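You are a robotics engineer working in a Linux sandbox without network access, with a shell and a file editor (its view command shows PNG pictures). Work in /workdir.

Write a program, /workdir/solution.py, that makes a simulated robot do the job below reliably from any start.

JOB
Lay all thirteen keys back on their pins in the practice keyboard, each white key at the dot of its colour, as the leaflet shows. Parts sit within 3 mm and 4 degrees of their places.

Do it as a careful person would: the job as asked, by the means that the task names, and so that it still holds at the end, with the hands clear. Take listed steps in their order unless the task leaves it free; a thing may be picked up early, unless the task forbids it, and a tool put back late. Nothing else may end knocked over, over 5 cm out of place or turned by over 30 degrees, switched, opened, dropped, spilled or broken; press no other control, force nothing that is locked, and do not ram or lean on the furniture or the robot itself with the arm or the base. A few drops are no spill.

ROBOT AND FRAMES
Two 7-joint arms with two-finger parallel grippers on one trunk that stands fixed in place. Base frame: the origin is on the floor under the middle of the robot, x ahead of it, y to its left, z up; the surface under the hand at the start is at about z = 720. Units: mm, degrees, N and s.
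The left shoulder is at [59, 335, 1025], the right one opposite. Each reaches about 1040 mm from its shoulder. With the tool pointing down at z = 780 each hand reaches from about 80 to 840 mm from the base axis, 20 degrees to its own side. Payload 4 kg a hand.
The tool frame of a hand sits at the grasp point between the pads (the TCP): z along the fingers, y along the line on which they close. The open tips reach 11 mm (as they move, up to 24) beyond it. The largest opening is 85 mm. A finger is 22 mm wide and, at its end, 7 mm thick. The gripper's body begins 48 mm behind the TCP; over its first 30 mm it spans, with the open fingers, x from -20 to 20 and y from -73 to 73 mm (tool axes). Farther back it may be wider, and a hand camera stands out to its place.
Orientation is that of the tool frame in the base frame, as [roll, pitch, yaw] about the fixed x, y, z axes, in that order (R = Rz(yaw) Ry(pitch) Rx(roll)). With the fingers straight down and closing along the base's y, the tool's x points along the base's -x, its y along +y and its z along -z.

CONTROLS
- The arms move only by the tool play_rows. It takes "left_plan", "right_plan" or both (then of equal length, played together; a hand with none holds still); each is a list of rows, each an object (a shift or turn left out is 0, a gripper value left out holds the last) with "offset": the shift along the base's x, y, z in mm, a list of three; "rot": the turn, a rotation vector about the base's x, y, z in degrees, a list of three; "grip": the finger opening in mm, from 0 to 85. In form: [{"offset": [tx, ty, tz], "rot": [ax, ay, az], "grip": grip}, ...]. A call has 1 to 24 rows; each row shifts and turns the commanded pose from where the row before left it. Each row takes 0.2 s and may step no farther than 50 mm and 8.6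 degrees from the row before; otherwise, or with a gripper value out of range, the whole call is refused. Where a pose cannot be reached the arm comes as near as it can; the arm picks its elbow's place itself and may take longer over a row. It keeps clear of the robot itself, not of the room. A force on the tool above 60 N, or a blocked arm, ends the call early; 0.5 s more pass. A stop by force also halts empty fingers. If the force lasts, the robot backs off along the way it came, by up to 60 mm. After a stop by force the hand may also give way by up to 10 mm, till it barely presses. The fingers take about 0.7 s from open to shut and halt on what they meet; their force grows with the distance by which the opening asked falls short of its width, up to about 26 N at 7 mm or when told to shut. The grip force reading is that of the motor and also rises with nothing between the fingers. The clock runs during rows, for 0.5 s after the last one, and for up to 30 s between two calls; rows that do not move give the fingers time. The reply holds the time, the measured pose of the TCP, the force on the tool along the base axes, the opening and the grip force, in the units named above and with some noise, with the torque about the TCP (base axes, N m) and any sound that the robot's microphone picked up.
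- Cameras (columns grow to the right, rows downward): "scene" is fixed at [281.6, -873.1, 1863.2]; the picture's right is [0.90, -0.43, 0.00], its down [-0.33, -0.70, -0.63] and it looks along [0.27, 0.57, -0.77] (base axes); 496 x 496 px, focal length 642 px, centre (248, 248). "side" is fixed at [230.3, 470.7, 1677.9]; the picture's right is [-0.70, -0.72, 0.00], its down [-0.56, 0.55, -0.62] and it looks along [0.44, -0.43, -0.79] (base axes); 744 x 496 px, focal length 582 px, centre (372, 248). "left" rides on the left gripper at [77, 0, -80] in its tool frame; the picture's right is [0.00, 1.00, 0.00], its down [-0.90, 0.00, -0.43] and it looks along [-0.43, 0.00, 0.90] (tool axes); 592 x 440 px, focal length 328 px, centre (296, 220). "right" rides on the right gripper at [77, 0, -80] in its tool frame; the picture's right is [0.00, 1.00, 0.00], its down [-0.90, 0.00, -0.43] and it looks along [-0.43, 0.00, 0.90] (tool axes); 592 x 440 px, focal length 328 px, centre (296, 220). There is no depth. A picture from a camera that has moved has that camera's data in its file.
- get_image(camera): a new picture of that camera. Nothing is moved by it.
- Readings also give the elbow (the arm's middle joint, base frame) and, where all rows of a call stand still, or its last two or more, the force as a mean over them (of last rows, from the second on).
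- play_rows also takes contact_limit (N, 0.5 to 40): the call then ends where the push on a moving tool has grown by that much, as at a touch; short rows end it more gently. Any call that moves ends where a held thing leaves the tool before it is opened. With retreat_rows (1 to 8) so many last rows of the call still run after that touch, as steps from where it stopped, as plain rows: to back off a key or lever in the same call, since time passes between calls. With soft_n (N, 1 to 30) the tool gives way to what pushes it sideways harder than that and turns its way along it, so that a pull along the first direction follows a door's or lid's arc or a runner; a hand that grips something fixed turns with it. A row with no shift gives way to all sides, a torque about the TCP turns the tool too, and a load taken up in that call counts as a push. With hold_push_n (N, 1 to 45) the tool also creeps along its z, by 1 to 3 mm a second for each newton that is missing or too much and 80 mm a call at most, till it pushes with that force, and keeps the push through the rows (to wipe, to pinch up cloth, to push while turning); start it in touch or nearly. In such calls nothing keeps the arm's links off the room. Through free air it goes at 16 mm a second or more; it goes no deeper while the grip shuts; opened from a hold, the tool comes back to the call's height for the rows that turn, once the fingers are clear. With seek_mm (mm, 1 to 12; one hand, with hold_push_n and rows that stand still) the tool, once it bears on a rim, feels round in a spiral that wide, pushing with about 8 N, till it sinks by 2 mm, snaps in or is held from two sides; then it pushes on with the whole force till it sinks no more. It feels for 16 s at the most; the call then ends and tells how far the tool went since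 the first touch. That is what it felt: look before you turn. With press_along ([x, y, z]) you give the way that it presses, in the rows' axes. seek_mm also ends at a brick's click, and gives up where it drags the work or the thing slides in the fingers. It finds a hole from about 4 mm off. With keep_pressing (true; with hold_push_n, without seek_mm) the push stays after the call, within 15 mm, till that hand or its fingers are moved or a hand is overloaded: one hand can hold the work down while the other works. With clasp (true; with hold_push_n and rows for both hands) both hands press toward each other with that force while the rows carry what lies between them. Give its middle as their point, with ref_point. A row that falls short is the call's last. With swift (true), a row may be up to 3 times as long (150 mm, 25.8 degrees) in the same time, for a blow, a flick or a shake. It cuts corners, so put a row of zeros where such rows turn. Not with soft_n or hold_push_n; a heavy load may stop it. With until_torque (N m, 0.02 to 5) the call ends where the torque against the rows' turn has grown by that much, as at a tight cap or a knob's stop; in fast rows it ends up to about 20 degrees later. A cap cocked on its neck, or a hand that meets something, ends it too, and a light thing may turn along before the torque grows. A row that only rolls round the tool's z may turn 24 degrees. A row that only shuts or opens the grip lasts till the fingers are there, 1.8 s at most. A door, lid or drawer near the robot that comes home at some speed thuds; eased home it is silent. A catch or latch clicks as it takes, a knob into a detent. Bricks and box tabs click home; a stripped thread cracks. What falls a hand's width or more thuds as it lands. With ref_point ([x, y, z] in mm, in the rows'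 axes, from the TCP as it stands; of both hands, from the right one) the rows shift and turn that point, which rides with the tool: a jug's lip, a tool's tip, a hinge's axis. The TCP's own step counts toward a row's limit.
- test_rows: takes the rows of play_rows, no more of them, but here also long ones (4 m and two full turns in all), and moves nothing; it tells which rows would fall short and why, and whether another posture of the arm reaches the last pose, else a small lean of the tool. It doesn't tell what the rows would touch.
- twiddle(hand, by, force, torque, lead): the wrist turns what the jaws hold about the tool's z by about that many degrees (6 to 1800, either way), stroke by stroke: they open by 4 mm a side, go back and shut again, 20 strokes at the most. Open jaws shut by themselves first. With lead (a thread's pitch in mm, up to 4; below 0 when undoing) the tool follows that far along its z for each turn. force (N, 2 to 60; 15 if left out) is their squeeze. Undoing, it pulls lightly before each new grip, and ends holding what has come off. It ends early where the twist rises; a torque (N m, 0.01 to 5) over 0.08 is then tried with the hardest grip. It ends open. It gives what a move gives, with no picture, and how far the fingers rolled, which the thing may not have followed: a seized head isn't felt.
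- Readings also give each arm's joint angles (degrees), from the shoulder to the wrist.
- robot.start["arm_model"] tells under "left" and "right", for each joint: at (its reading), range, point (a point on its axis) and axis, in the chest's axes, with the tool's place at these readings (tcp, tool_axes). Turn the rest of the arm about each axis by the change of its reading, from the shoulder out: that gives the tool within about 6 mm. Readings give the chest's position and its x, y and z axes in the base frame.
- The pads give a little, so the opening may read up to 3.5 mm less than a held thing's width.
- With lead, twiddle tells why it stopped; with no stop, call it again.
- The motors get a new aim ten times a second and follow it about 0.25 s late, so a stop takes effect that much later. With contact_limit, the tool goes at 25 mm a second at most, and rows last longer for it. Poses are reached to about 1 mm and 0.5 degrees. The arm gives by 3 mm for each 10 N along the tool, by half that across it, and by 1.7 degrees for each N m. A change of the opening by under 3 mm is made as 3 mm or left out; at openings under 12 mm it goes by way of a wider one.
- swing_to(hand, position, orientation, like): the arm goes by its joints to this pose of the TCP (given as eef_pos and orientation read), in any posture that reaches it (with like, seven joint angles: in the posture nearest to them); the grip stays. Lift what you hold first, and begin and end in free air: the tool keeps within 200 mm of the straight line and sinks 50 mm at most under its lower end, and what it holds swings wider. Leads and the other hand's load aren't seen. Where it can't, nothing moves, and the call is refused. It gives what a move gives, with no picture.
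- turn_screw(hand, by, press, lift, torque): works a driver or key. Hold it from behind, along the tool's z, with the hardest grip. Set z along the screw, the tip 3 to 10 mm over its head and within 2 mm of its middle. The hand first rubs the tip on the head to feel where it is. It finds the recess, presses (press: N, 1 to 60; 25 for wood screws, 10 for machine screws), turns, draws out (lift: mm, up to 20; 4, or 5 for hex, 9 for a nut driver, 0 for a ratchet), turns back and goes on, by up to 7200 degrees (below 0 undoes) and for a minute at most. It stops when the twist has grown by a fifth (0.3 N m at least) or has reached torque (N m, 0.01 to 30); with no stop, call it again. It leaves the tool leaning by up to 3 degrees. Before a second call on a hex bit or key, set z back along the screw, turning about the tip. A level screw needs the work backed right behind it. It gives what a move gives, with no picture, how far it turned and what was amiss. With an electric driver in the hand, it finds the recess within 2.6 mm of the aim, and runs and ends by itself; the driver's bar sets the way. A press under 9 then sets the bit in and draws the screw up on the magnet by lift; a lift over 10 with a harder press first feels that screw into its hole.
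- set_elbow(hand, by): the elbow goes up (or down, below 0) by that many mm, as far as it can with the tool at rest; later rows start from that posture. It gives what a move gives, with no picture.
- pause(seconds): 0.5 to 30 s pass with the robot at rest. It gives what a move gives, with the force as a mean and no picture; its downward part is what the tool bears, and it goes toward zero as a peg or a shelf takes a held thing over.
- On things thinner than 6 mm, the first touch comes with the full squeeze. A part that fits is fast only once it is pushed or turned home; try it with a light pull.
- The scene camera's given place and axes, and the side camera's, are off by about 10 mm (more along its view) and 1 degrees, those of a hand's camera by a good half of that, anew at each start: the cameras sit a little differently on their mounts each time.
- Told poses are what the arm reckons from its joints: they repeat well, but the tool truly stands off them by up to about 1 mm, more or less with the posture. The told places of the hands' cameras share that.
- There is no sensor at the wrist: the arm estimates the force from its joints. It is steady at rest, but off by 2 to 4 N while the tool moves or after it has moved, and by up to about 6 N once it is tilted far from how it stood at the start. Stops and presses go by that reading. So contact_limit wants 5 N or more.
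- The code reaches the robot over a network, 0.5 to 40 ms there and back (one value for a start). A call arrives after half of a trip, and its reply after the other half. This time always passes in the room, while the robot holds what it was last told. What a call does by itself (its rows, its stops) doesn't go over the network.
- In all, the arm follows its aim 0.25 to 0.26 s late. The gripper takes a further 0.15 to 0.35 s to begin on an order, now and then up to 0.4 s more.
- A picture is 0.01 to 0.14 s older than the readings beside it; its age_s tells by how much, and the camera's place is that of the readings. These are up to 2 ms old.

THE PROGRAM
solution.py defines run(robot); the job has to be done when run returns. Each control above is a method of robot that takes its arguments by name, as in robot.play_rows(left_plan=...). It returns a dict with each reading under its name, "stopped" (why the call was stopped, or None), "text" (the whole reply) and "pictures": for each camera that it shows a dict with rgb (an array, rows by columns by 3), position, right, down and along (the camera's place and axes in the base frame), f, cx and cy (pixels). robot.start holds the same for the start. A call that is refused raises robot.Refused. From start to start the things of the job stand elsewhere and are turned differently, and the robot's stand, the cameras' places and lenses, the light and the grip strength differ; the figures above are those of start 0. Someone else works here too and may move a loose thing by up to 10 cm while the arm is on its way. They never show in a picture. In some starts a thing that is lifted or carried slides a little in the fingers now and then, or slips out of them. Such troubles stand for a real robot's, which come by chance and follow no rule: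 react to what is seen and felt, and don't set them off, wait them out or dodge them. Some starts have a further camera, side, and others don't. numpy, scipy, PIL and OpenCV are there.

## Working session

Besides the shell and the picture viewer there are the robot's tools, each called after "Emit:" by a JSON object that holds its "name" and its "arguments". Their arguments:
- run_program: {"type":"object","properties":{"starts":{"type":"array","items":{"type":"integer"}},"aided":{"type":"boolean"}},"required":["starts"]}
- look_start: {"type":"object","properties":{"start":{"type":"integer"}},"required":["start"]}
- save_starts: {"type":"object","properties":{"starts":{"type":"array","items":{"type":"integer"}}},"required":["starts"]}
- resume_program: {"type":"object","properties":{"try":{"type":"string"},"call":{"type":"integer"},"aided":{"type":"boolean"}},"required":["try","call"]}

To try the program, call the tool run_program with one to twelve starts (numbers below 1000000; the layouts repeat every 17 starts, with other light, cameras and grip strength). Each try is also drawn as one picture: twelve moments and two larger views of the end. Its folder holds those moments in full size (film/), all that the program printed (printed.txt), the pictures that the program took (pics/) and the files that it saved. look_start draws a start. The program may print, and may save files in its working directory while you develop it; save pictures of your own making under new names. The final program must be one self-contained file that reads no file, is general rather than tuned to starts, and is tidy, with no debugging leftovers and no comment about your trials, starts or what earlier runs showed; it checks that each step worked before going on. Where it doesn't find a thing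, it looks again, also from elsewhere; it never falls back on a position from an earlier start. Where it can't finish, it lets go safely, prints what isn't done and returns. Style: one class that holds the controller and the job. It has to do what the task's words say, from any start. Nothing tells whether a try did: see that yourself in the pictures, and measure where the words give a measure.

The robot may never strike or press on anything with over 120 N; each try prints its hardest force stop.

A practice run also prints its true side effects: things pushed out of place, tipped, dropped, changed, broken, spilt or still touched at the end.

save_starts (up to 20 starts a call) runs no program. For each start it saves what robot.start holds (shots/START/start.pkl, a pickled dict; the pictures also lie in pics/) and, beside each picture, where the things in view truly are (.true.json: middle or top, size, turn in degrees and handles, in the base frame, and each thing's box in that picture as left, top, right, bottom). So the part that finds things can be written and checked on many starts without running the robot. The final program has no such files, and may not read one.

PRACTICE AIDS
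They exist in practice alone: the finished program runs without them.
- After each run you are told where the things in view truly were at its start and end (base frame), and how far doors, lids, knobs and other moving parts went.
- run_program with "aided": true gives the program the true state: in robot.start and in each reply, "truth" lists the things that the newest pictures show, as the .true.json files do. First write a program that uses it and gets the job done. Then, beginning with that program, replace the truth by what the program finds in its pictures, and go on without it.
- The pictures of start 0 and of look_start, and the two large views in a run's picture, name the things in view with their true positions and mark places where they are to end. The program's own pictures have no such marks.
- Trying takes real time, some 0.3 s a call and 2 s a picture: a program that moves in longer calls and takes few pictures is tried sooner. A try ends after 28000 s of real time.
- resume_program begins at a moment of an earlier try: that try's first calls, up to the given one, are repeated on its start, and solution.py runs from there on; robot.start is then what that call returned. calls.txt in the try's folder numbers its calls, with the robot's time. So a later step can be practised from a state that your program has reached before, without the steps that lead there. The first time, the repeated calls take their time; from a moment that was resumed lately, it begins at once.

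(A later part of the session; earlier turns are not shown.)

```bash
cd /workdir && cat src/a_model.py
```

```text
"""Lays the thirteen keys on their pins in the practice keyboard, in the leaflet's order.

Poses are 4 x 4 matrices; units are mm and degrees. The frame's own axes have their origin on the
table under its middle, x towards the back rail and y to the left. A key's own axes have their
origin at the lower mouth of its balance hole, x towards its tail and z up.
"""
from functools import cache, partial
from itertools import product
from types import SimpleNamespace as Record

import cv2
import numpy as np
from scipy import ndimage, optimize, spatial
from scipy.spatial.transform import Rotation

# ---------------------------------------------------------------- the keyboard

NOTES = ["low C", "C#", "D", "D#", "E", "F", "F#", "G", "G#", "A", "A#", "B", "high C"]
BLACK = "black"
KINDS = [BLACK if "#" in note else note for note in NOTES]
WHITES = [kind for kind in KINDS if kind != BLACK]
DOT_COLOURS = [(215, 30, 35), (240, 140, 40), (235, 220, 60), (60, 175, 70),
               (100, 205, 230), (40, 65, 190), (150, 65, 190), (215, 30, 35)]
DOT_Y = [82.25 - 23.5 * i for i in range(8)]
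PIN_Y = ([94 - 14.1 * (i + 0.5) for i in range(5)]
         + [23.5 - 94 / 7 * (i + 0.5) for i in range(7)] + [-82.25])
PIN_X = [46.5 if kind == BLACK else 25.5 for kind in KINDS]
GUIDE_X = 122.5                      # the row of guide pins on the back rail
RAIL_TOP, SEAT_TOP, GUIDE_TOP, PIN_TOP = 25.0, 26.0, 56.0, 60.0
LEVER_TOP, IVORY_TOP, BUTTON_TOP, EBONY_TOP = 18.0, 20.0, 28.0, 31.0

# Colour differences (inside less outside) by which edges are told.
LIGHT, DARK, ANY = (1, 1, 1), (-1, -1, -1), (0, 0, 0)
IVORY, GREYER, BROWNER = (-0.2, 0.2, 1), (-1, -0.2, 0.7), (1, -0.2, -1)
REDDER, GREENER = (0.55, -0.85, 0.1), (-1, 1, 0)

# ---------------------------------------------------------------- the robot

HANDS = ("left", "right")
TABLE = 720.0
FINGER_TIP = 23.5                    # beyond the TCP, with the jaws nearly shut
FINGER_HALF = 11.0


def pose(x=0.0, y=0.0, z=0.0, yaw=0.0, pitch=0.0, roll=0.0):
    matrix = np.eye(4)
    matrix[:3, :3] = Rotation.from_euler("xyz", [roll, pitch, yaw], degrees=True).as_matrix()
    matrix[:3, 3] = x, y, z
    return matrix


def turned_at(point, angles):
    """Poses at one point, one for each row of roll, pitch and yaw."""
    poses = np.tile(pose(*point), (len(angles), 1, 1))
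    poses[:, :3, :3] = Rotation.from_euler("xyz", angles, degrees=True).as_matrix()
    return poses


def angles_of(matrix):
    """A pose's roll, pitch and yaw."""
    return Rotation.from_matrix(matrix[:3, :3]).as_euler("xyz", degrees=True)


def nudged(matrix, steps):
    """The pose shifted by step[:3] and turned by the rotation vector step[3:], in its own axes.

    Many steps give many poses.
    """
    steps = np.asarray(steps, float)
    change = np.tile(np.eye(4), (*steps.shape[:-1], 1, 1))
    change[..., :3, :3] = Rotation.from_rotvec(steps[..., 3:], degrees=True).as_matrix()
    change[..., :3, 3] = steps[..., :3]
    return matrix @ change


def step_between(first, second):
    """The step that nudges the first pose to the second."""
    change = inverse(first) @ second
    return np.r_[change[:3, 3], Rotation.from_matrix(change[:3, :3]).as_rotvec(degrees=True)]


def inverse(matrix):
    return np.linalg.inv(matrix)


def carried(matrix, points):
    """The points as one pose, or each of many poses, places them."""
    shift = matrix[:3, 3] if matrix.ndim == 2 else matrix[:, None, :3, 3]
    return np.asarray(points, float) @ np.swapaxes(matrix[..., :3, :3], -1, -2) + shift


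def at_height(matrix, z):
    matrix = matrix.copy()
    matrix[2, 3] = z
    return matrix


def raised(matrix, by):
    return at_height(matrix, matrix[2, 3] + by)


def bearing(vector):
    return np.degrees(np.arctan2(vector[1], vector[0]))


def wrapped(angle):
    return (angle + 180) % 360 - 180


def unit(vectors):
    vectors = np.asarray(vectors, float)
    return vectors / (np.linalg.norm(vectors, axis=-1, keepdims=True) + 1e-9)


def lattice(*axes):
    return np.stack(np.meshgrid(*axes, indexing="ij"), -1).reshape(-1, len(axes)).astype(float)


def span(half, step):
    count = int(round(half / step))
    return np.arange(-count, count + 1) * step


# ---------------------------------------------------------------- shapes
# A shape has boxes (which hide things and stand in the way) and samples of its edges. A sample
# is a point, the way into the face it bounds, the colour difference across it, and whether it
# counts only where the edge is an outline against what lies behind.

def box(x0, x1, y0, y1, z0, z1):
    return np.array([[x0, y0, z0], [x1, y1, z1]], float)


def rectangle(x0, x1, y0, y1, z, contrast, sides="fblr", gap=6.0, outline=False):
    """Samples on the front, back, left and right edges of a level rectangle."""
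    edges = {"f": ((x0, y0), (x0, y1), (1, 0)), "b": ((x1, y0), (x1, y1), (-1, 0)),
             "l": ((x0, y1), (x1, y1), (0, -1)), "r": ((x0, y0), (x1, y0), (0, 1))}
    samples = []
    for side in sides:
        start, end, inward = np.array(edges[side], float)
        count = max(3, int(np.linalg.norm(end - start) / gap))
        for share in np.arange(1, count + 1) / (count + 1):
            samples.append([*(start + share * (end - start)), z, *inward, 0, *unit(contrast), outline])
    return samples


def circle(x, y, z, radius, contrast, count=8):
    angles = np.arange(count) * 2 * np.pi / count
    return [[x + radius * c, y + radius * s, z, -c, -s, 0, *unit(contrast), False]
            for c, s in zip(np.cos(angles), np.sin(angles))]


def slot(x, y, z, half=2.4):
    return rectangle(x - 2.1 - half, x + 2.1 + half, y - half, y + half, z, DARK, gap=1.8)


def box_tops(boxes, gap):
    """Points on the tops of the boxes, at most gap apart."""
    return np.vstack([lattice(*(np.linspace(low[i], high[i], int((high[i] - low[i]) / gap) + 2) for i in (0, 1)),
                              [high[2]]) for low, high in boxes])


def make_shape(boxes, samples, **more):
    samples = np.array(samples, float).reshape(-1, 10)
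    return Record(boxes=np.array(boxes), footprint=box_tops(boxes, 8) * (1, 1, 0), tops=box_tops(boxes, 1.5),
                  points=samples[:, :3], inward=samples[:, 3:6], contrast=samples[:, 6:9],
                  outline=samples[:, 9] > 0, facing=np.tile((0.0, 0.0, 1.0), (len(samples), 1)), **more)


def changed(record, **fields):
    return Record(**{**vars(record), **fields})


def some_edges(shape, which):
    """The same shape with only some of its edge samples."""
    fields = ("points", "inward", "facing", "contrast", "outline")
    return changed(shape, **{name: vars(shape)[name][which] for name in fields})


@cache
def key_shape(kind, quarter):
    """A key that has rolled so many quarter turns, with its lever centred on y = 0 and resting on z = 0.

    Its marks are the dark spots on its upper face, the one near the tail first. Its grips are the parts
    with parallel sides, and wood and finish are points on its bare lever and on its ebony or ivory.
    """
    place, black = KINDS.index(kind), kind == BLACK
    guide = GUIDE_X - PIN_X[place]
    tail = guide + 14
    half = 6.0 if black else 11.15 if kind == "high C" else 6.45 if place < 5 else 6.1
    head_y = 0.0 if black else DOT_Y[WHITES.index(kind)] - PIN_Y[place]
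    width, height = (LEVER_TOP, 2 * half) if quarter % 2 else (2 * half, LEVER_TOP)
    roll = pose(z=height / 2, roll=90 * quarter) @ pose(z=-LEVER_TOP / 2)

    def part(*bounds):
        return np.sort(carried(roll, box(*bounds)), axis=0)

    def face(bounds, contrast, sides, outline=False, gap=6.0):
        (x0, y0, _), (x1, y1, z) = bounds
        return rectangle(x0, x1, y0, y1, z, contrast, sides, gap, outline)

    def patch(bounds):
        (x0, y0, _), (x1, y1, z) = bounds
        return lattice(np.arange(x0 + 6, x1 - 4, 6), (y0 + y1) / 2 + np.array([-1.5, 1.5]), [z])

    button = part(-9, 9, -5.5, 5.5, LEVER_TOP, BUTTON_TOP)
    samples = face(part(12, tail, -half, half, 0, LEVER_TOP), LIGHT, "blr")
    if black:
        front, neck, contrast = -110.0, -32.0, DARK
        finish = part(-104, neck, -4.6, 4.6, LEVER_TOP, EBONY_TOP)
        head = part(front, neck, -half, half, 0, EBONY_TOP if quarter % 2 else LEVER_TOP)
    else:
        front, neck, contrast = -139.0, -91.0, IVORY
        finish = part(neck, -11, -half, half, LEVER_TOP, IVORY_TOP)
        head = part(front, neck, head_y - 11.15, head_y + 11.15, 0, IVORY_TOP)
    if quarter == 0:
        marks = [(guide, 0, height), (0, 0, BUTTON_TOP)]
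        samples += slot(*marks[0]) + slot(*marks[1]) + face(finish, contrast, "fblr" if black else "blr", black)
        if not black:
            samples += face(head, IVORY, "flr", True)
            samples += circle(-119, head_y, IVORY_TOP, 7.6, np.subtract(DOT_COLOURS[WHITES.index(kind)], 235))
    else:
        samples += face(head, contrast, "flr", True) + face(head, contrast, "b", head[1, 2] > height + 2)
        samples += face(part(neck, -12, -half, half, 0, LEVER_TOP if quarter == 2 or black else IVORY_TOP), LIGHT, "lr")
        if quarter == 2:
            marks = [(guide, 0, height), (0, 0, height)]
            samples += slot(*marks[0], 3.6) + slot(*marks[1], 3.6)
        else:
            marks = [(tail - 33, 0, height)]
            samples += circle(*marks[0], 5.2, GREYER, 12) + face(button, BROWNER, "fblr", gap=3)
            samples += [] if black else face(finish, IVORY, "lr")
    lever = part(neck, tail, -half, half, 0, LEVER_TOP)
    grips = [lever, head]
    if quarter % 2:
        grips = [part(10, tail, -half, half, 0, LEVER_TOP), head, part(neck, -11, -half, half, 0, IVORY_TOP)]
    return make_shape([lever, head, finish, button], samples, grips=grips,
                      kind=kind, quarter=quarter, width=width, height=height, front=front, tail=tail,
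                      guide=guide, head_y=head_y, marks=np.array(marks), roll=roll,
                      wood=patch(part(10, tail - 40, -half, half, 0, LEVER_TOP)), finish=patch(finish))


def all_round_shape(kind, quarter):
    """The same key as seen from any side: the marks on its four long faces, and their edges as outlines."""
    faces = [key_shape(kind, (quarter + turn) % 4) for turn in range(4)]
    turns = [faces[0].roll @ inverse(face.roll) for face in faces]
    shape = changed(faces[0], contrast=np.vstack([face.contrast for face in faces]))
    for name in ("points", "marks"):
        vars(shape)[name] = np.vstack([carried(turn, vars(face)[name]) for turn, face in zip(turns, faces)])
    for name in ("inward", "facing"):
        vars(shape)[name] = np.vstack([vars(face)[name] @ turn[:3, :3].T for turn, face in zip(turns, faces)])
    shape.outline = np.concatenate([face.outline for face in faces]) | np.all(shape.contrast == unit(LIGHT), axis=1)
    lever, finish = shape.boxes[0], shape.boxes[2 if kind == BLACK else 1]
    shape.wood = lattice(range(14, 50, 3), *lever.mean(0)[1:, None])
    shape.finish = lattice(np.arange(finish[0, 0] + 4, finish[1, 0] - 3, 3), *finish.mean(0)[1:, None])
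    return shape


KEYS = {kind: key_shape(kind, 0) for kind in KINDS}
FALLEN = {(kind, quarter): all_round_shape(kind, quarter) for kind in KEYS for quarter in range(4)}


def seat(place):
    """A key's pose on its pins, in the frame's axes."""
    return pose(PIN_X[place], PIN_Y[place], SEAT_TOP)


@cache
def frame_shape(seated):
    """The frame with the keys of the given places on their pins."""
    boxes = [box(-144, 144, 96, 110, 0, 29.4), box(-144, 144, -110, -96, 0, 29.4),
             box(-144, -117, -96, 96, 0, 24), box(-107, -44, -96, 96, 0, 17),
             box(19, 54, -96, 96, 0, RAIL_TOP), box(109, 135.5, -96, 96, 0, RAIL_TOP)]
    samples = rectangle(19, 54, -94, 94, RAIL_TOP, REDDER, "fb")
    samples += rectangle(109, 135.5, -94, 94, RAIL_TOP, REDDER, "f")
    samples += rectangle(-107, -43.8, -94, 94, 17, GREENER, "b")
    samples += rectangle(-144, 144, 96, 109.8, 29.4, REDDER, "fbl", outline=True)
    samples += rectangle(-144, 144, -109.8, -96, 29.4, REDDER, "fbr", outline=True)
    for y, colour in zip(DOT_Y, DOT_COLOURS):
        samples += circle(-130, y, 24.3, 7.9, np.subtract(colour, (150, 90, 55)), 12)
    for place, (x, y) in enumerate(zip(PIN_X, PIN_Y)):
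        if place in seated:
            boxes += list(KEYS[KINDS[place]].boxes + (x, y, SEAT_TOP))
            samples += slot(x, y, SEAT_TOP + BUTTON_TOP) + slot(GUIDE_X, y, SEAT_TOP + LEVER_TOP)
        for pin_x, top in ((x, PIN_TOP), (GUIDE_X, GUIDE_TOP)):
            boxes.append(box(pin_x - 1.8, pin_x + 1.8, y - 1.8, y + 1.8, RAIL_TOP, top))
            if place not in seated:
                samples += circle(pin_x, y, top + 0.3, 1.0, IVORY, 4)
    return make_shape(boxes, samples)


def gripper_shape(opening, margin):
    """What of the gripper its own camera sees, in the tool's axes."""
    tip, inner = FINGER_TIP - 13 * (opening / 85) ** 3 + margin, opening / 2 - margin / 3
    side = np.array([box(-11 - margin, 11 + margin, inner, inner + 8 + margin, tip - 40, tip),
                     box(-11 - margin, 11 + margin, inner + 7, inner + 20 + margin, tip - 40, tip - 5),
                     box(-15 - margin, 15 + margin, inner, 78, -80, tip - 40)])
    return make_shape([*side, *np.sort(side * (1, -1, 1), axis=1)], [])


def thing(shape, where, tilt=0.0):
    """A shape at a pose. A key that leans on something may be rolled out of that pose by its tilt."""
    return Record(shape=shape, pose=where, tilt=tilt)


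def held_shape(shape, pinch):
    """A key in the fingers, with its origin where they pinch it.

    Anything may show behind it and through its slots, so any colour step counts as an edge.
    """
    (x0, y0, z0), (x1, y1, z1) = shape.boxes[-1]
    shape = key_shape(shape.kind, shape.quarter)
    samples = np.vstack([np.c_[shape.points, shape.inward, np.zeros((len(shape.points), 4))],
                         rectangle(x0, x1, y0, y1, z1, ANY, gap=2.5), rectangle(x0, x1, y0, y1, z0, ANY, "fb", 2.5)])
    samples[:, :3] -= pinch
    return make_shape(shape.boxes - pinch, samples)


def middle(item):
    return carried(item.pose, (item.shape.boxes[:, 0].min(0) + item.shape.boxes[:, 1].max(0)) / 2)


def spine(key):
    return carried(key.pose, lattice(np.arange(key.shape.front, key.shape.tail, 5), [0], [key.shape.height / 2]))


def corners(item):
    return carried(item.pose, np.vstack([lattice(*bounds.T) for bounds in item.shape.boxes]))


def gap_between(first, second):
    """About how far apart two things are as seen from above."""
    return spatial.distance.cdist(*(carried(item.pose, item.shape.footprint)[:, :2] for item in (first, second))).min()


def put_on_table(shape, where):
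    """The pose raised or lowered until the shape just touches the table."""
    return raised(where, TABLE - corners(thing(shape, where))[:, 2].min())


def at_rest(shape, where):
    """The level pose, tipped along its length until the shape lies on the table as low as it can."""
    return min((put_on_table(shape, where @ pose(pitch=pitch)) for pitch in span(6, 0.2)),
               key=lambda tipped: middle(thing(shape, tipped))[2])


def levelled(where):
    return pose(*where[:3, 3], bearing(where[:2, 0]))


def rolled(key, angle):
    """The key's pose after a roll about the middle of its lever."""
    return key.pose @ pose(z=key.shape.height / 2, roll=angle) @ pose(z=-key.shape.height / 2)


def as_seen(key):
    return thing(key.shape, rolled(key, key.tilt))


def underside_top(key):
    return carried(key.pose, key.shape.footprint)[:, 2].max()


def lies_flat(key):
    """Whether the key lies on the bare table, as against leaning or lying on something."""
    key = as_seen(key)
    pitch, roll = np.degrees(np.abs(key.pose[2, :2]))
    return pitch < (3.5, 3.5, 7, 3.5)[key.shape.quarter] and roll < 8 and corners(key)[:, 2].min() < TABLE + 4


def squared(key):
    """The key as upright fingers would turn it. One that lies flat is rid of the errors of sight instead."""
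    roll, pitch, _ = angles_of(key.pose)
    turns = round(roll / 90)
    shape, tilt = FALLEN[key.shape.kind, (key.shape.quarter + turns) % 4], roll - 90 * turns
    key = thing(shape, rolled(key, -tilt) @ key.shape.roll @ inverse(shape.roll), tilt)
    if not lies_flat(key):
        return key
    shape = key_shape(shape.kind, shape.quarter)
    if shape.quarter == 2:           # on its button, it may rest on either end
        return thing(shape, put_on_table(shape, levelled(key.pose) @ pose(pitch=pitch)))
    return thing(shape, at_rest(shape, levelled(key.pose)))
```

```bash
cd /workdir && cat src/b_vision.py; cat tmp/ed1.py; awk 'length>120{print FILENAME": "FNR": "length}' src/[abc]_*.py
```

```text
# ---------------------------------------------------------------- pictures

def camera_pose(picture):
    u, _, v = np.linalg.svd(np.array([picture[axis] for axis in ("right", "down", "along")]).T)
    matrix = np.eye(4)
    matrix[:3, :3], matrix[:3, 3] = u @ v, picture["position"]
    return matrix


def make_view(picture, camera, cover=()):
    """A picture with its camera's pose, its colour gradients, and the things that cover parts of it."""
    rgb = np.asarray(picture["rgb"], np.float32)
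    smooth = cv2.GaussianBlur(rgb, (0, 0), 0.8)
    gain = 150 / (cv2.GaussianBlur(rgb.mean(2), (0, 0), 4) + 40)[..., None]
    return Record(rgb=smooth, camera=camera, cover=list(cover), f=picture["f"],
                  centre=np.array([picture["cx"], picture["cy"]]) - 0.5,
                  du=np.gradient(smooth, axis=1) * gain, dv=np.gradient(smooth, axis=0) * gain)


def project(view, points, where=np.eye(4)):
    """The pixels of points that are given in the axes of one pose, or of each of many."""
    local = carried(inverse(view.camera) @ where, points)
    return local[..., :2] / np.maximum(local[..., 2:], 1.0) * view.f + view.centre


def to_level(view, points, z):
    """Where the lines of sight through the points meet the level z."""
    eye = view.camera[:3, 3]
    return eye + (points - eye) * (z - eye[2]) / (points[..., 2:] - eye[2])


def read(image, pixels):
    """The image's values at the pixels, an array of any shape with (column, row) last."""
    if not pixels.size:
        return np.zeros((*pixels.shape[:-1], 3))
    grid = np.asarray(pixels, np.float32).reshape(-1, pixels.shape[-2], 2)
    return cv2.remap(image, grid, None, cv2.INTER_LINEAR).reshape(*pixels.shape[:-1], -1)


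def in_sight(view, points, things=()):
    """Which points lie in the picture and behind none of the things."""
    pixels = project(view, points)
    clear = np.all((pixels > 4) & (pixels < np.array(view.rgb.shape[1::-1]) - 5), axis=-1)
    for other in (*view.cover, *things):
        into = inverse(other.pose)
        eye, ends = carried(into, view.camera[:3, 3]), carried(into, points[clear])
        rays = ends - eye + 1e-6
        cuts = (other.shape.boxes[None] - eye) / rays[:, None, None]
        enter, leave = cuts.min(2).max(2), cuts.max(2).min(2)
        short = 1 - 1 / np.linalg.norm(rays, axis=1, keepdims=True)
        clear[clear] = ~np.any((enter < leave) & (enter < short) & (leave > 0), axis=1)
    return clear


def edges_in_sight(view, item, others=()):
    """The item's edge samples that the view should show."""
    shape = item.shape
    eye = carried(inverse(item.pose), view.camera[:3, 3])
    backed = np.sum((eye - shape.points) * shape.inward, axis=1) < -3
    slant = np.sum(unit(eye - shape.points) * shape.facing, axis=1)
    shown = np.where(shape.outline, ~backed & (slant > 0), slant > 0.25)
    outside = carried(item.pose, shape.points - 0.7 * shape.inward + 0.3 * shape.facing)
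    return some_edges(shape, shown & in_sight(view, outside, (item, *others)))


def edge_pixels(view, edges, where):
    """The samples' pixels, and their inward normals in the picture."""
    pixels = project(view, edges.points, where)
    along = project(view, edges.points + np.cross(edges.inward, edges.facing), where) - pixels
    return pixels, unit(along[..., ::-1] * (1, -1))


def edge_strength(view, edges, pixels, normals):
    """The expected colour step at pixels[..., sample], in grey levels per pixel."""
    slopes = [read(slope, pixels) for slope in (view.du, view.dv)]
    if not edges.contrast.any():
        return np.linalg.norm(slopes[0] * normals[..., :1] + slopes[1] * normals[..., 1:], axis=-1) - 1.5
    across, down = (np.einsum("...ij,ij->...i", slope, edges.contrast) for slope in slopes)
    return across * normals[..., 0] + down * normals[..., 1]


def agreement(view, edges, poses):
    """For each pose, from about 0 where the picture has no such edges to 1 where it has them all."""
    sums = [np.clip(edge_strength(view, edges, *edge_pixels(view, edges, part)) / 6, -1, 1).sum(1)
            for part in np.array_split(poses, len(poses) // 500 + 1)]
    return np.concatenate(sums) / max(len(edges.points), 1)


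def best_of(views, item, poses, others=(), costs=0):
    """The item at that one of the poses, all near its own, at which its edges agree best with the views."""
    scores = sum(agreement(view, edges_in_sight(view, item, others), poses) for view in views)
    return thing(item.shape, poses[np.argmax(scores - costs)])


def level_poses(where, shift, turn, gap=1.0):
    return nudged(where, lattice(span(shift, gap), span(shift, gap), [0], [0], [0], span(turn, gap / 2)))


def match_edges(view, item, reach, others=()):
    """Seeks each edge sample across its edge, within reach pixels."""
    edges = edges_in_sight(view, item, others)
    pixels, edges.normals = edge_pixels(view, edges, item.pose)
    offsets = span(reach, 0.5)
    strength = edge_strength(view, edges, pixels + offsets[:, None, None] * edges.normals, edges.normals).T
    peak = np.argmax(strength * np.exp(-0.5 * (offsets / reach) ** 2), axis=1).clip(2, len(offsets) - 3)
    before, top, after = (strength[np.arange(len(peak)), peak + k] for k in (-2, 0, 2))
    crest = (top > 1.5) & (top >= before) & (top >= after)
    offset = offsets[peak] + 0.5 * (after - before) / np.maximum(2 * top - before - after, 1e-6)
    edges.found = pixels + np.where(crest, offset, 0)[:, None] * edges.normals
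    edges.weight = np.sqrt(np.clip(top / 10, 0, 1)) * crest
    return edges


def misses(sights, where):
    """How far, in pixels, the edges of a thing at one pose or many lie off those found in each view."""
    return np.concatenate([np.sum((project(view, edges.points, where) - edges.found) * edges.normals, axis=-1)
                           for view, edges in sights], axis=-1)


def fit(views, item, spread, others=()):
    """Fits the item's pose to the views. The spread tells how far each of its six steps may be off.

    The result has the views' mean score, and the count and share of the samples in sight.
    """
    step, stiffness = np.zeros(6), np.diag(np.asarray(spread, float) ** -2)
    for reach, softness in ((4, 1.5), (3, 1.0), (2.5, 0.6), (2.5, 0.5)):
        now = thing(item.shape, nudged(item.pose, step))
        sights = [(view, match_edges(view, now, reach, others)) for view in views]
        weight = np.concatenate([edges.weight for _, edges in sights])
        rates = (misses(sights, nudged(item.pose, step + 0.01 * np.eye(6))) - misses(sights, now.pose)) / 0.01
        for _ in range(3):
            miss = misses(sights, nudged(item.pose, step))
            weighted = rates * (weight / 0.7) ** 2 / (1 + (miss / softness) ** 2)
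            step -= np.linalg.solve(weighted @ rates.T + stiffness, weighted @ miss + stiffness @ step)
    result = thing(item.shape, nudged(item.pose, step))
    sights = [(view, edges_in_sight(view, result, others)) for view in views]
    result.count = np.mean([len(edges.points) for _, edges in sights])
    result.share = result.count / len(item.shape.points)
    scores = [agreement(view, edges, result.pose[None])[0] for view, edges in sights if len(edges.points) >= 15]
    result.score = np.mean(scores) if scores else 0.0
    return result


ON_TABLE = (8, 8, 0.01, 0.01, 0.01, 4)


def plan_view(view, z, centre, half, gap):
    """The picture laid on the level z round a point: its colours, where they are valid, and the points."""
    xs, ys = centre[0] + span(half, gap), centre[1] + span(half, gap)
    points = lattice(xs, ys, [z]).reshape(len(xs), len(ys), 3)
    coarse = in_sight(view, points[::4, ::4].reshape(-1, 3)).reshape(points[::4, ::4].shape[:2])
    valid = ndimage.binary_erosion(coarse).repeat(4, 0).repeat(4, 1)[:len(xs), :len(ys)]
    return read(view.rgb, project(view, points)), valid, points


def colour_at(view, item, points):
    """The middle colour at those of the item's points that are in sight, if most of them are."""
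    points = carried(item.pose, points)
    clear = in_sight(view, points)
    return np.median(read(view.rgb, project(view, points[clear])), axis=0) + 1 if clear.mean() > 0.5 else None


def hue(colour):
    return bearing((2 * colour[0] - colour[1] - colour[2], 3 ** 0.5 * (colour[1] - colour[2])))


def likeness(kind, wood, finish):
    """From 0 to 1: how well the first colours pass for wood, and the second for the kind's ebony or ivory."""
    wooden = (wood[..., 2] < 0.93 * wood[..., 1]) & (wood[..., 1] > 0.7 * wood[..., 0])
    lighter = finish.mean(-1) / wood.mean(-1)
    bluer = finish[..., 2] / finish[..., 0] * wood[..., 0] / wood[..., 2]
    if kind == BLACK:                # a shadow on wood is as dark as ebony, but browner
        return (wooden & (lighter < 0.5)) * np.minimum(0.6 + bluer / 3, 1)
    return wooden & (lighter > 0.8) & (bluer > 1.12)


def colour_match(view, key):
    wood, finish = colour_at(view, key, key.shape.wood), colour_at(view, key, key.shape.finish)
    return 0.0 if wood is None or finish is None else float(likeness(key.shape.kind, wood, finish))


def dot_error(view, key):
    """By how many degrees the hue of a white key's dot differs from its kind's; endless if unseen."""
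    if key.shape.kind == BLACK:
        return 0.0
    disc = lattice(span(6, 1.5), span(6, 1.5), [0])
    key = thing(key.shape, key.pose @ key.shape.roll)
    dot = carried(key.pose, disc[np.linalg.norm(disc, axis=1) < 6.5] + (-119, key.shape.head_y, IVORY_TOP))
    dot = dot[in_sight(view, dot)]
    ivory = colour_at(view, key, lattice([-104, -99], key.shape.head_y + span(6, 3), [IVORY_TOP]))
    if len(dot) < 30 or ivory is None or unit(view.camera[:3, 3] - dot[0]) @ key.pose[:3, 2] < 0.4:
        return np.inf
    colour = read(view.rgb, project(view, dot)).mean(0) / ivory
    return abs(wrapped(hue(colour) - hue(DOT_COLOURS[WHITES.index(key.shape.kind)])))


def dark_spots(view, z):
    """Small dark spots, such as the keys' slots and lead weights, as points on the level z."""
    eye, along = view.camera[:3, 3], view.camera[:3, 2]
    rgb, valid, points = plan_view(view, z, to_level(view, eye + along, z), min(eye[2] - z + 60, 420), 1.0)
    light = np.log(rgb.mean(2) + 15)
    pit = cv2.GaussianBlur(cv2.morphologyEx(light, cv2.MORPH_BLACKHAT, np.ones((11, 11))), (0, 0), 2.0)
    peaks = (pit == ndimage.maximum_filter(pit, 9)) & (pit > 0.2) & valid
    return points[peaks][np.argsort(-pit[peaks])[:250]]


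def find_upright_keys(view, others=()):
    """The keys that stand on the table with both slots, and a white key's dot, in the view."""
    spots = dark_spots(view, TABLE + 23)
    buttons, guides = to_level(view, spots, TABLE + BUTTON_TOP), to_level(view, spots, TABLE + LEVER_TOP)
    lines = (guides[None] - buttons[:, None])[..., :2]
    found = []
    for kinds in ([BLACK], WHITES):
        shape = KEYS[kinds[0]]
        for i, j in np.argwhere(np.abs(np.linalg.norm(lines, axis=2) - shape.guide) < 4):
            where = pose(*buttons[i, :2], TABLE, bearing(lines[i, j]))
            if not colour_match(view, thing(shape, where)):
                continue
            for kind in kinds:
                error = dot_error(view, thing(KEYS[kind], where))
                if error < 28:
                    key = fit([view], thing(KEYS[kind], where), ON_TABLE, others)
                    key.merit = key.score + key.share / 5 - error / 150
                    if key.score > 0.75 and key.share > 0.4:
                        found.append(key)
    return distinct(found)


def spottiness(view):
    """An image of how much each pixel is a small dark or grey spot with wood on all sides."""
    red, green, blue = np.moveaxis(view.rgb, -1, 0)
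    wood = np.maximum(np.minimum(red, green) - 0.7 * blue, 0) / (cv2.GaussianBlur(green, (0, 0), 10) + 80)
    walls = []
    for angle in np.arange(8) * np.pi / 4:
        end = round(9 + 9 * np.cos(angle)), round(9 + 9 * np.sin(angle))
        walls.append(cv2.dilate(wood, cv2.line(np.zeros((19, 19), np.uint8), (9, 9), end, 1)))
    return np.sqrt(cv2.GaussianBlur(np.min(walls, axis=0) - wood, (0, 0), 2))


def stray_marks(views, centre, known):
    """Points round the centre at which the views agree on a spot that no known key explains, the clearest first."""
    axes = centre[0] + span(240, 2), centre[1] + span(240, 2), np.arange(TABLE, TABLE + 96, 4)
    points = lattice(*axes)
    votes = np.sort([read(spottiness(view), project(view, points).reshape(len(axes[0]), -1, 2)) for view in views], 0)
    votes = votes[:-1].sum(0).reshape([len(axis) for axis in axes])
    peaks = ((votes == ndimage.maximum_filter(votes, (5, 5, 9))) & (votes > 0.2)).ravel() & (points[:, 2] > TABLE + 6)
    marks = points[peaks][np.argsort(-votes.ravel()[peaks])]
    for key in known:
        own = carried(as_seen(key).pose, FALLEN[key.shape.kind, key.shape.quarter].marks)
        marks = marks[spatial.distance.cdist(marks / (1, 1, 2), own / (1, 1, 2)).min(1) > 6]
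    return marks


def headings_from(views, mark, kind):
    """The headings in which wood, and then ebony or ivory, run from a mark as they would along a key."""
    headings = np.arange(360)
    reach = np.r_[np.linspace(14, 46, 8), np.linspace(*((114, 158) if kind == BLACK else (188, 208)), 8)]
    points = carried(turned_at(mark, lattice([0], span(10, 10), headings)), lattice(-reach, [0], [0]))
    colours = np.array([read(view.rgb, project(view, points)) for view in views]) + 1
    wood, finish = (np.median(half, axis=2) for half in np.split(colours, 2, axis=2))
    votes = np.count_nonzero(likeness(kind, wood, finish), axis=0)
    return headings[votes.reshape(-1, 360).max(0) >= 2]


def rough_keys(views, marks, kind):
    """The likeliest ways for a key to lie with the slot or the weight near its tail at one of the marks."""
    found = []
    for mark in marks:
        headings = headings_from(views, mark, kind)
        for sector, quarter, roll in product(set(headings // 30), range(4), span(30, 30)):
            shape = FALLEN[kind, quarter]
            turns = lattice([roll], span(10, 10), headings[headings // 30 == sector])
            poses = turned_at(mark, turns) @ pose(*-shape.marks[0])
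            edges = edges_in_sight(views[0], thing(some_edges(shape, slice(None, None, 2)), poses[len(poses) // 2]))
            scores = agreement(views[0], edges, poses) * min(len(edges.points) / 40, 1)
            found.append((scores.max(), thing(shape, poses[scores.argmax()])))
    return [key for _, key in sorted(found, key=lambda pair: -pair[0])[:16]]


def swung_to_fit(views, key):
    """The key, turned about the mark near its tail until it agrees best with the views."""
    mark = key.shape.marks[0]
    for turns in (lattice([0], span(14, 2), span(1.5, 0.5)), lattice(span(24, 8), span(2, 1), span(0.5, 0.5))):
        key = best_of(views, key, turned_at(carried(key.pose, mark), angles_of(key.pose) + turns) @ pose(*-mark))
    return key


def fit_fallen_key(views, key, others):
    """A key's fit to several views. Its merit also weighs how much was seen, its colours and its height."""
    key = fit(views, key, (3, 3, 3, 10, 2, 2), others)
    wrong_dot = 28 < min(dot_error(view, key) for view in views) < np.inf
    sunk = max(TABLE - 2 - corners(key)[:, 2].min(), 0)
    key.merit = key.score * min(key.count / 70, 1) - 0.15 * wrong_dot - 0.03 * sunk
    key.merit *= max(colour_match(view, key) for view in views)
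    return key


def find_fallen_key(views, centre, kinds, known, others):
    """The likeliest new key round the centre, in any posture, or None. The kinds are all white, or black."""
    found = [fit_fallen_key(views, swung_to_fit(views, key), others)
             for key in rough_keys(views, stray_marks(views, centre, known)[:30], kinds[0])]
    found = [key for key in found if not any(coincide(key, other) for other in known)]
    readings = [fit_fallen_key(views, thing(FALLEN[kind, (key.shape.quarter + flip) % 4], key.pose), others)
                for key, kind, flip in product(sorted(found, key=lambda key: -key.merit)[:2], kinds, (0, 2))]
    return max(readings, key=lambda key: key.merit, default=None)


def coincide(key, other):
    return np.sum(spatial.distance.cdist(spine(key), spine(other)).min(1) < 8) >= 8


def distinct(keys):
    """The best of those sightings that cannot be of different keys."""
    kept = []
    for key in sorted(keys, key=lambda key: -key.merit):
        if not any(coincide(key, other) or key.shape.kind == other.shape.kind != BLACK
                   and key.shape.quarter == other.shape.quarter == 0 for other in kept):
            kept.append(key)
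    return kept


def find_frame(view, around, half, gap, seated=()):
    """A rough pose of the frame from its felts, its brown wood and its keys' tops, and how well they match."""
    rgb, valid, points = plan_view(view, TABLE + 22, around, half + 200, gap)
    red, green, blue = np.moveaxis(np.log(rgb + 12), -1, 0)
    maps = [np.clip((np.minimum(green - red, green - blue + 0.2) + 0.1) / 0.25, 0, 1),
            np.clip((red - green - 0.35) / 0.4, 0, 1),
            np.clip((red - green - 0.2) / 0.2, 0, 1),
            np.clip((blue - red + 0.4) / 0.2, 0, 1)]
    maps = [(values * valid).astype(np.float32) for values in maps]
    steps = span(200, gap)
    offsets = lattice(steps, steps, [0]).reshape(len(steps), len(steps), 3)
    free = PIN_Y[max(seated)] - 9 if seated else 96
    best = (-1, None)
    for yaw in np.arange(0, 360, 0.75 * gap):
        x, y, _ = np.moveaxis(carried(pose(yaw=-yaw), offsets), -1, 0)
        bare = (y > -96) & (y < free)
        lawn, rails = (x > -107) & (x < -44), ((x > 19) & (x < 54)) | ((x > 109) & (x < 135))
        wood = (np.abs(x) < 144) & (np.abs(y) < 110) & ((np.abs(y) > 96) | (x < -117) | (bare & ~lawn))
        tops = (y > free) & (y < 96) & (x > -114) & (x < 14)
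        near = (np.abs(x) < 160) & (np.abs(y) < 126)
        masks = [2.0 * (bare & lawn), 2.0 * (bare & rails), 1.0 * wood, 1.0 * tops]
        against = [0.5 * (near & ~lawn), 0.5 * (near & ~rails), 1.0 * (near & ~wood),
                   len(seated) / 20 * (near & ~tops & ~lawn)]
        scores = sum(cv2.filter2D(values, -1, mask - other, borderType=cv2.BORDER_CONSTANT)
                     for values, mask, other in zip(maps, masks, against)) / np.sum(masks)
        peak = np.unravel_index(scores.argmax(), scores.shape)
        if scores[peak] > best[0]:
            best = (scores[peak], pose(*points[peak][:2], TABLE, yaw))
    return best
import re
def sub(fn, old, new, count=1):
    s = open(fn).read()
    assert s.count(old) >= 1, (fn, old)
    assert count != 1 or s.count(old) == 1, (fn, old, s.count(old))
    open(fn, 'w').write(s.replace(old, new))
A, B, C = 'src/a_model.py', 'src/b_vision.py', 'src/c_job.py'
src/c_job.py: 264: 125
src/c_job.py: 564: 121
src/c_job.py: 624: 125
src/c_job.py: 654: 129
```

```bash
cd /workdir && cat src/dev.py; ls runs | tail -12; cat off.py
```

```text
# ---- development logging (not part of the final program)
import pickle as _pk, functools as _ft, time as _time
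np.set_printoptions(precision=2, suppress=True, linewidth=170)
_lines = []; _count = []; CAP = 850
def _say(text, loud=False):
    _lines.append(text)
    if loud and sum(_count) < 1: _count.append(1); print(text[:110])
def _fmt(v):
    if isinstance(v, np.ndarray) and v.shape == (4, 4):
        e = Rotation.from_matrix(v[:3, :3]).as_euler('xyz', degrees=True)
        return '<%.1f %.1f %.1f|%.1f %.1f %.1f>' % (*v[:3, 3], *e)
    if isinstance(v, Record):
        if hasattr(v, 'rgb'): return 'view%s' % getattr(v, 'n', '')
        if hasattr(v, 'grasp'): return 'plan(%s c=%.1f tip=%s %s)' % (v.hand, v.cost, carried(v.grasp, (0, 0, FINGER_TIP)).round(0), _fmt(v.grasp).split('|')[1])
        if hasattr(v, 'shape'): return '%s/%s%s%s' % (getattr(v.shape, 'kind', 'frame'), getattr(v.shape, 'quarter', ''), _fmt(v.pose), ' s=%.2f n=%d' % (v.score, v.count) if hasattr(v, 'count') else '')
    if isinstance(v, dict): return '{}'
    if isinstance(v, partial): return v.func.__name__ + str(v.keywords)
    if callable(v): return getattr(v, '__name__', '?')
    if isinstance(v, (list, tuple)): return '[' + ' '.join(_fmt(x) for x in v[:3]) + ']'
    if isinstance(v, (float, np.floating)): return '%.2f' % v
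    return str(v)
class _Rec:
    def __init__(s, r): s.r = r; s.start = r.start; s.Refused = r.Refused; s.n = 0; s.log = []; s.truth = None
    def __getattr__(s, name):
        def call(**kw):
            try: out = getattr(s.r, name)(**kw)
            except s.Refused as e:
                _say('   REFUSED %s %s' % (name, e), True); s.log.append((name, kw, None)); raise
            s.n += 1; s.log.append((name, kw, {x: y for x, y in out.items() if x != 'pictures' and (x != 'truth' or name == 'get_image')}))
            if s.n == CAP: _say('CAP reached', True); raise s.Refused('cap')
            if out.get('stopped'): _say('   STOP #%d %s' % (s.n, out['stopped'][:90]), 'contact' not in out['stopped'])
            for l in out['text'].split('\n'):
                if any(w in l.lower() for w in ('sound', 'heard', 'thud', 'click', 'microph')): _say('   SOUND #%d %s' % (s.n, l[:150]), True)
            return out
        return call
_last = {}
_fit0 = fit
def fit(*a, **k):
    _last['fit'] = r = _fit0(*a, **k); return r
_lfk0 = find_fallen_key
def find_fallen_key(views, centre, kinds, known, others):
    t = _time.process_time(); r = _lfk0(views, centre, kinds, known, others)
    _say('   fallen %s: %s -> %s merit %.2f (%.0fs)' % ([v.n for v in views], kinds, _fmt(r), getattr(r, 'merit', -1), _time.process_time() - t)); return r
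def _wrap(name, extra=None, only_false=False, loud='false'):
    f = getattr(KeyboardJob, name)
    @_ft.wraps(f)
    def g(self, *a, **k):
        r = f(self, *a, **k)
        bad = r is None or (isinstance(r, (bool, np.bool_)) and not r)
        if only_false and not bad: return r
        _say('#%d t%.0f %s(%s) -> %s %s' % (self.robot.n, self.reading['time'], name, ', '.join(_fmt(x) for x in a[:2]), _fmt(r), extra(self, a, r) if extra else ''), loud == 'always' or (loud == 'false' and bad))
        return r
    setattr(KeyboardJob, name, g)
_sc = lambda s, a, r: 's=%.2f n=%d' % (_last['fit'].score, _last['fit'].count)
_look0 = KeyboardJob.look
def _look(self, hand):
    v = _look0(self, hand); v.n = self.robot.n; return v
KeyboardJob.look = _look
_keys = lambda s, a, r: 'missing %s; ' % s.missing() + ' '.join('%s/%d(%.0f,%.0f,%.0f)' % (k.shape.kind, k.shape.quarter, *middle(k)[:2], bearing(k.pose[:2, 0])) for k in s.loose)
_wrap('move', lambda s, a, r: 'at %s q=%s F=%s' % (_fmt(s.measured(a[0])), s.reading[a[0] + '_joint angles'], s.reading[a[0] + '_ft_force']), True, 'never')
_wrap('swing'); _wrap('locate_frame', lambda s, a, r: _fmt(s.frame)); _wrap('frame_in', _sc)
_wrap('calibrate', lambda s, a, r: '%s %s' % (s.arms[a[0]].mount_error, _fmt(s.frame)))
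_wrap('survey', _keys, loud='never'); _wrap('search_at', _keys, loud='never'); _wrap('next_action')
_wrap('take', lambda s, a, r: _sc(s, a, r) + ' w=%.1f q=%s' % (s.opening(a[1].hand), s.reading[a[1].hand + '_joint angles']))
_wrap('check_hold', lambda s, a, r: _sc(s, a, r) + ' w=%.1f F=%s %s' % (s.opening(a[0]), s.reading[a[0] + '_ft_force'], _fmt(inverse(s.arms[a[0]].held.pose))))
_wrap('lift', lambda s, a, r: 'w=%.1f F=%s' % (s.opening(a[0]), s.reading[a[0] + '_ft_force']), True); _wrap('set_down', loud='false')
_wrap('lay', loud='never'); _wrap('roll', loud='always'); _wrap('relay', loud='always'); _wrap('lower_onto_pins', loud='never'); _wrap('inspect')
_wrap('sits', lambda s, a, r: _sc(s, a, r) + ' %s' % step_between(s.frame @ seat(a[1]), _last['fit'].pose))
_wrap('drag', loud='always'); _wrap('approach', _sc, True, 'never'); _wrap('stroke', lambda s, a, r: _fmt(s.measured(a[0])) + str(s.reading[a[0] + '_ft_force']), loud='never'); _wrap('on_pins'); _wrap('travel', None, True)
for _n in EXTRA: _wrap(_n)
def run(robot):
    rec = _Rec(robot); t0 = _time.time(); job = KeyboardJob(rec)
    try: job.run()
    except Exception:
        import traceback; _say(traceback.format_exc()); print(traceback.format_exc())
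    finally:
        _count.clear(); _say('real %.0f s, cpu %.0f s, sim %.0f s' % (_time.time() - t0, _time.process_time(), job.reading['time']), True)
        open('dev.txt', 'w').write('\n'.join(_lines) + '\n')
        _pk.dump(rec.log, open('log.pkl', 'wb'))
018_start109
018_start110
018_start111
018_start117
019_start120
019_start122
019_start124
019_start125
019_start126
019_start130
019_start132
019_start135
"""offline helpers: load a run's pictures"""
import json, glob, os, pickle, runpy, types, numpy as np, cv2
from PIL import Image
np.set_printoptions(precision=2, suppress=True, linewidth=170)
def lib():
    src = ''.join(open('/workdir/src/'+f).read() for f in ('a_model.py','b_vision.py','c_job.py'))
    m = types.ModuleType('sol'); exec(compile(src,'sol','exec'), m.__dict__); return m
S = lib()
def pic(fn):
    d = json.load(open(fn[:-4]+'.json')); d['rgb'] = np.array(Image.open(fn).convert('RGB')); return d
import functools
@functools.cache
def pics(run):
    """call number -> (camera, picture)"""
    nums = [i+1 for i,c in enumerate(log(run)) if c[0]=='get_image']
    run = glob.glob('/workdir/runs/%s*'%run)[0]
    files = sorted((f for f in glob.glob(run+'/pics/*.png') if not os.path.basename(f).startswith('000')), key=lambda f:int(os.path.basename(f).split('_')[0]))
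    nums = nums[-len(files):]
    return {n:f for n,f in zip(nums,files)}
import functools, re
@functools.cache
def log(run):
    return [c for c in pickle.load(open(glob.glob('/workdir/runs/%s*'%run)[0]+'/log.pkl','rb')) if c[2] is not None]
@functools.cache
def text(run):
    return open(glob.glob('/workdir/runs/%s*'%run)[0]+'/dev.txt').read().split('\n')
def parse(t):
    v=[float(x) for x in re.split(r'[ |]',t.strip('<>'))]; return S.pose(*v[:3],v[5],v[4],v[3])
def state(run,n):
    '''mount errors, frame pose and seated places at call n'''
    err={}; frame=None; seated=set()
    for l in text(run):
        m=re.match(r'#(\d+) ',l)
        if not m: continue
        if int(m.group(1))>=n: break
        m=re.search(r'calibrate\((\w+)\) -> True \[(.*)\] (<.*>)',l)
        if m: err[m.group(1)]=[float(x) for x in m.group(2).split()]; frame=parse(m.group(3))
        m=re.search(r'frame_in.*-> (<.*?>)',l)
        if m and err: frame=S.at_height(S.levelled(parse(m.group(1))),720)
        m=re.search(r'inspect\(\[(\d+)\]\) -> True',l)
        if m: seated.add(int(m.group(1)))
    return err,frame,tuple(sorted(seated))
def view_at(run,n):
    fn=pics(run)[n]; hand=fn[:-4].split('_')[-1]; L=log(run)
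    op=next(L[k][2][hand+'_gripper_width'] for k in range(n-2,-1,-1) if hand+'_gripper_width' in L[k][2])
    v=view(fn,state(run,n)[0].get(hand),op); v.truth=L[n-1][2].get('truth'); v.n=n; return v
MOUNT = None
def mount():
    st = pickle.load(open('/workdir/shots/0/start.pkl','rb'))
    r,p,y = st['left_orientation']
    return S.inverse(S.pose(*st['left_eef_pos'],y,p,r)) @ S.camera_pose(st['pictures']['left'])
MOUNT = mount()
import functools
@functools.cache
def run_mount(run, hand):
    run = os.path.basename(run); L = log(run); ms = []
    for n, fn in pics(run).items():
        if fn.endswith(hand + '.png') and n >= 2 and n - 2 < len(L) and L[n-2][0] == 'play_rows' and L[n-2][2] and len(ms) < 9:
            o = L[n-2][2]; r, p, y = o[hand + '_orientation']
            ms.append(S.step_between(MOUNT, S.inverse(S.pose(*o[hand + '_eef_pos'], y, p, r)) @ S.camera_pose(json.load(open(fn[:-4] + '.json')))))
    return S.nudged(MOUNT, np.median(ms, axis=0))
def view(fn, err=None, opening=85):
    p = pic(fn); told = S.camera_pose(p)
    tool = told @ S.inverse(run_mount(os.path.dirname(os.path.dirname(fn)), fn[:-4].split('_')[-1]) if '/runs/' in fn else MOUNT)
    v = S.make_view(p, told if err is None else S.nudged(told, np.array(err,float)), [S.thing(S.gripper_shape(opening, 8 if err is None else 1.5), tool)])
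    v.tool = tool; v.told = told; v.raw = p['rgb']; return v
def fmt(v):
    e = S.Rotation.from_matrix(v[:3, :3]).as_euler('xyz', degrees=True)
    return '<%.1f %.1f %.1f|%.1f %.1f %.1f>' % (*v[:3, 3], *e)
def draw(v, items, sc=2):
    im = cv2.resize(v.raw, None, fx=sc, fy=sc, interpolation=cv2.INTER_CUBIC)
    for it in items:
        e = S.edges_in_sight(v, it, [o for o in items if o is not it])
        px, nr = S.edge_pixels(v, e, it.pose)
        for p,s in zip(px, S.edge_strength(v, e, px, nr)):
            cv2.circle(im, tuple(int(round(x*16)) for x in (p+0.5)*sc-0.5), 20, (0,255,0) if s>3 else (255,0,255), -1, cv2.LINE_AA, 4)
    return im
```

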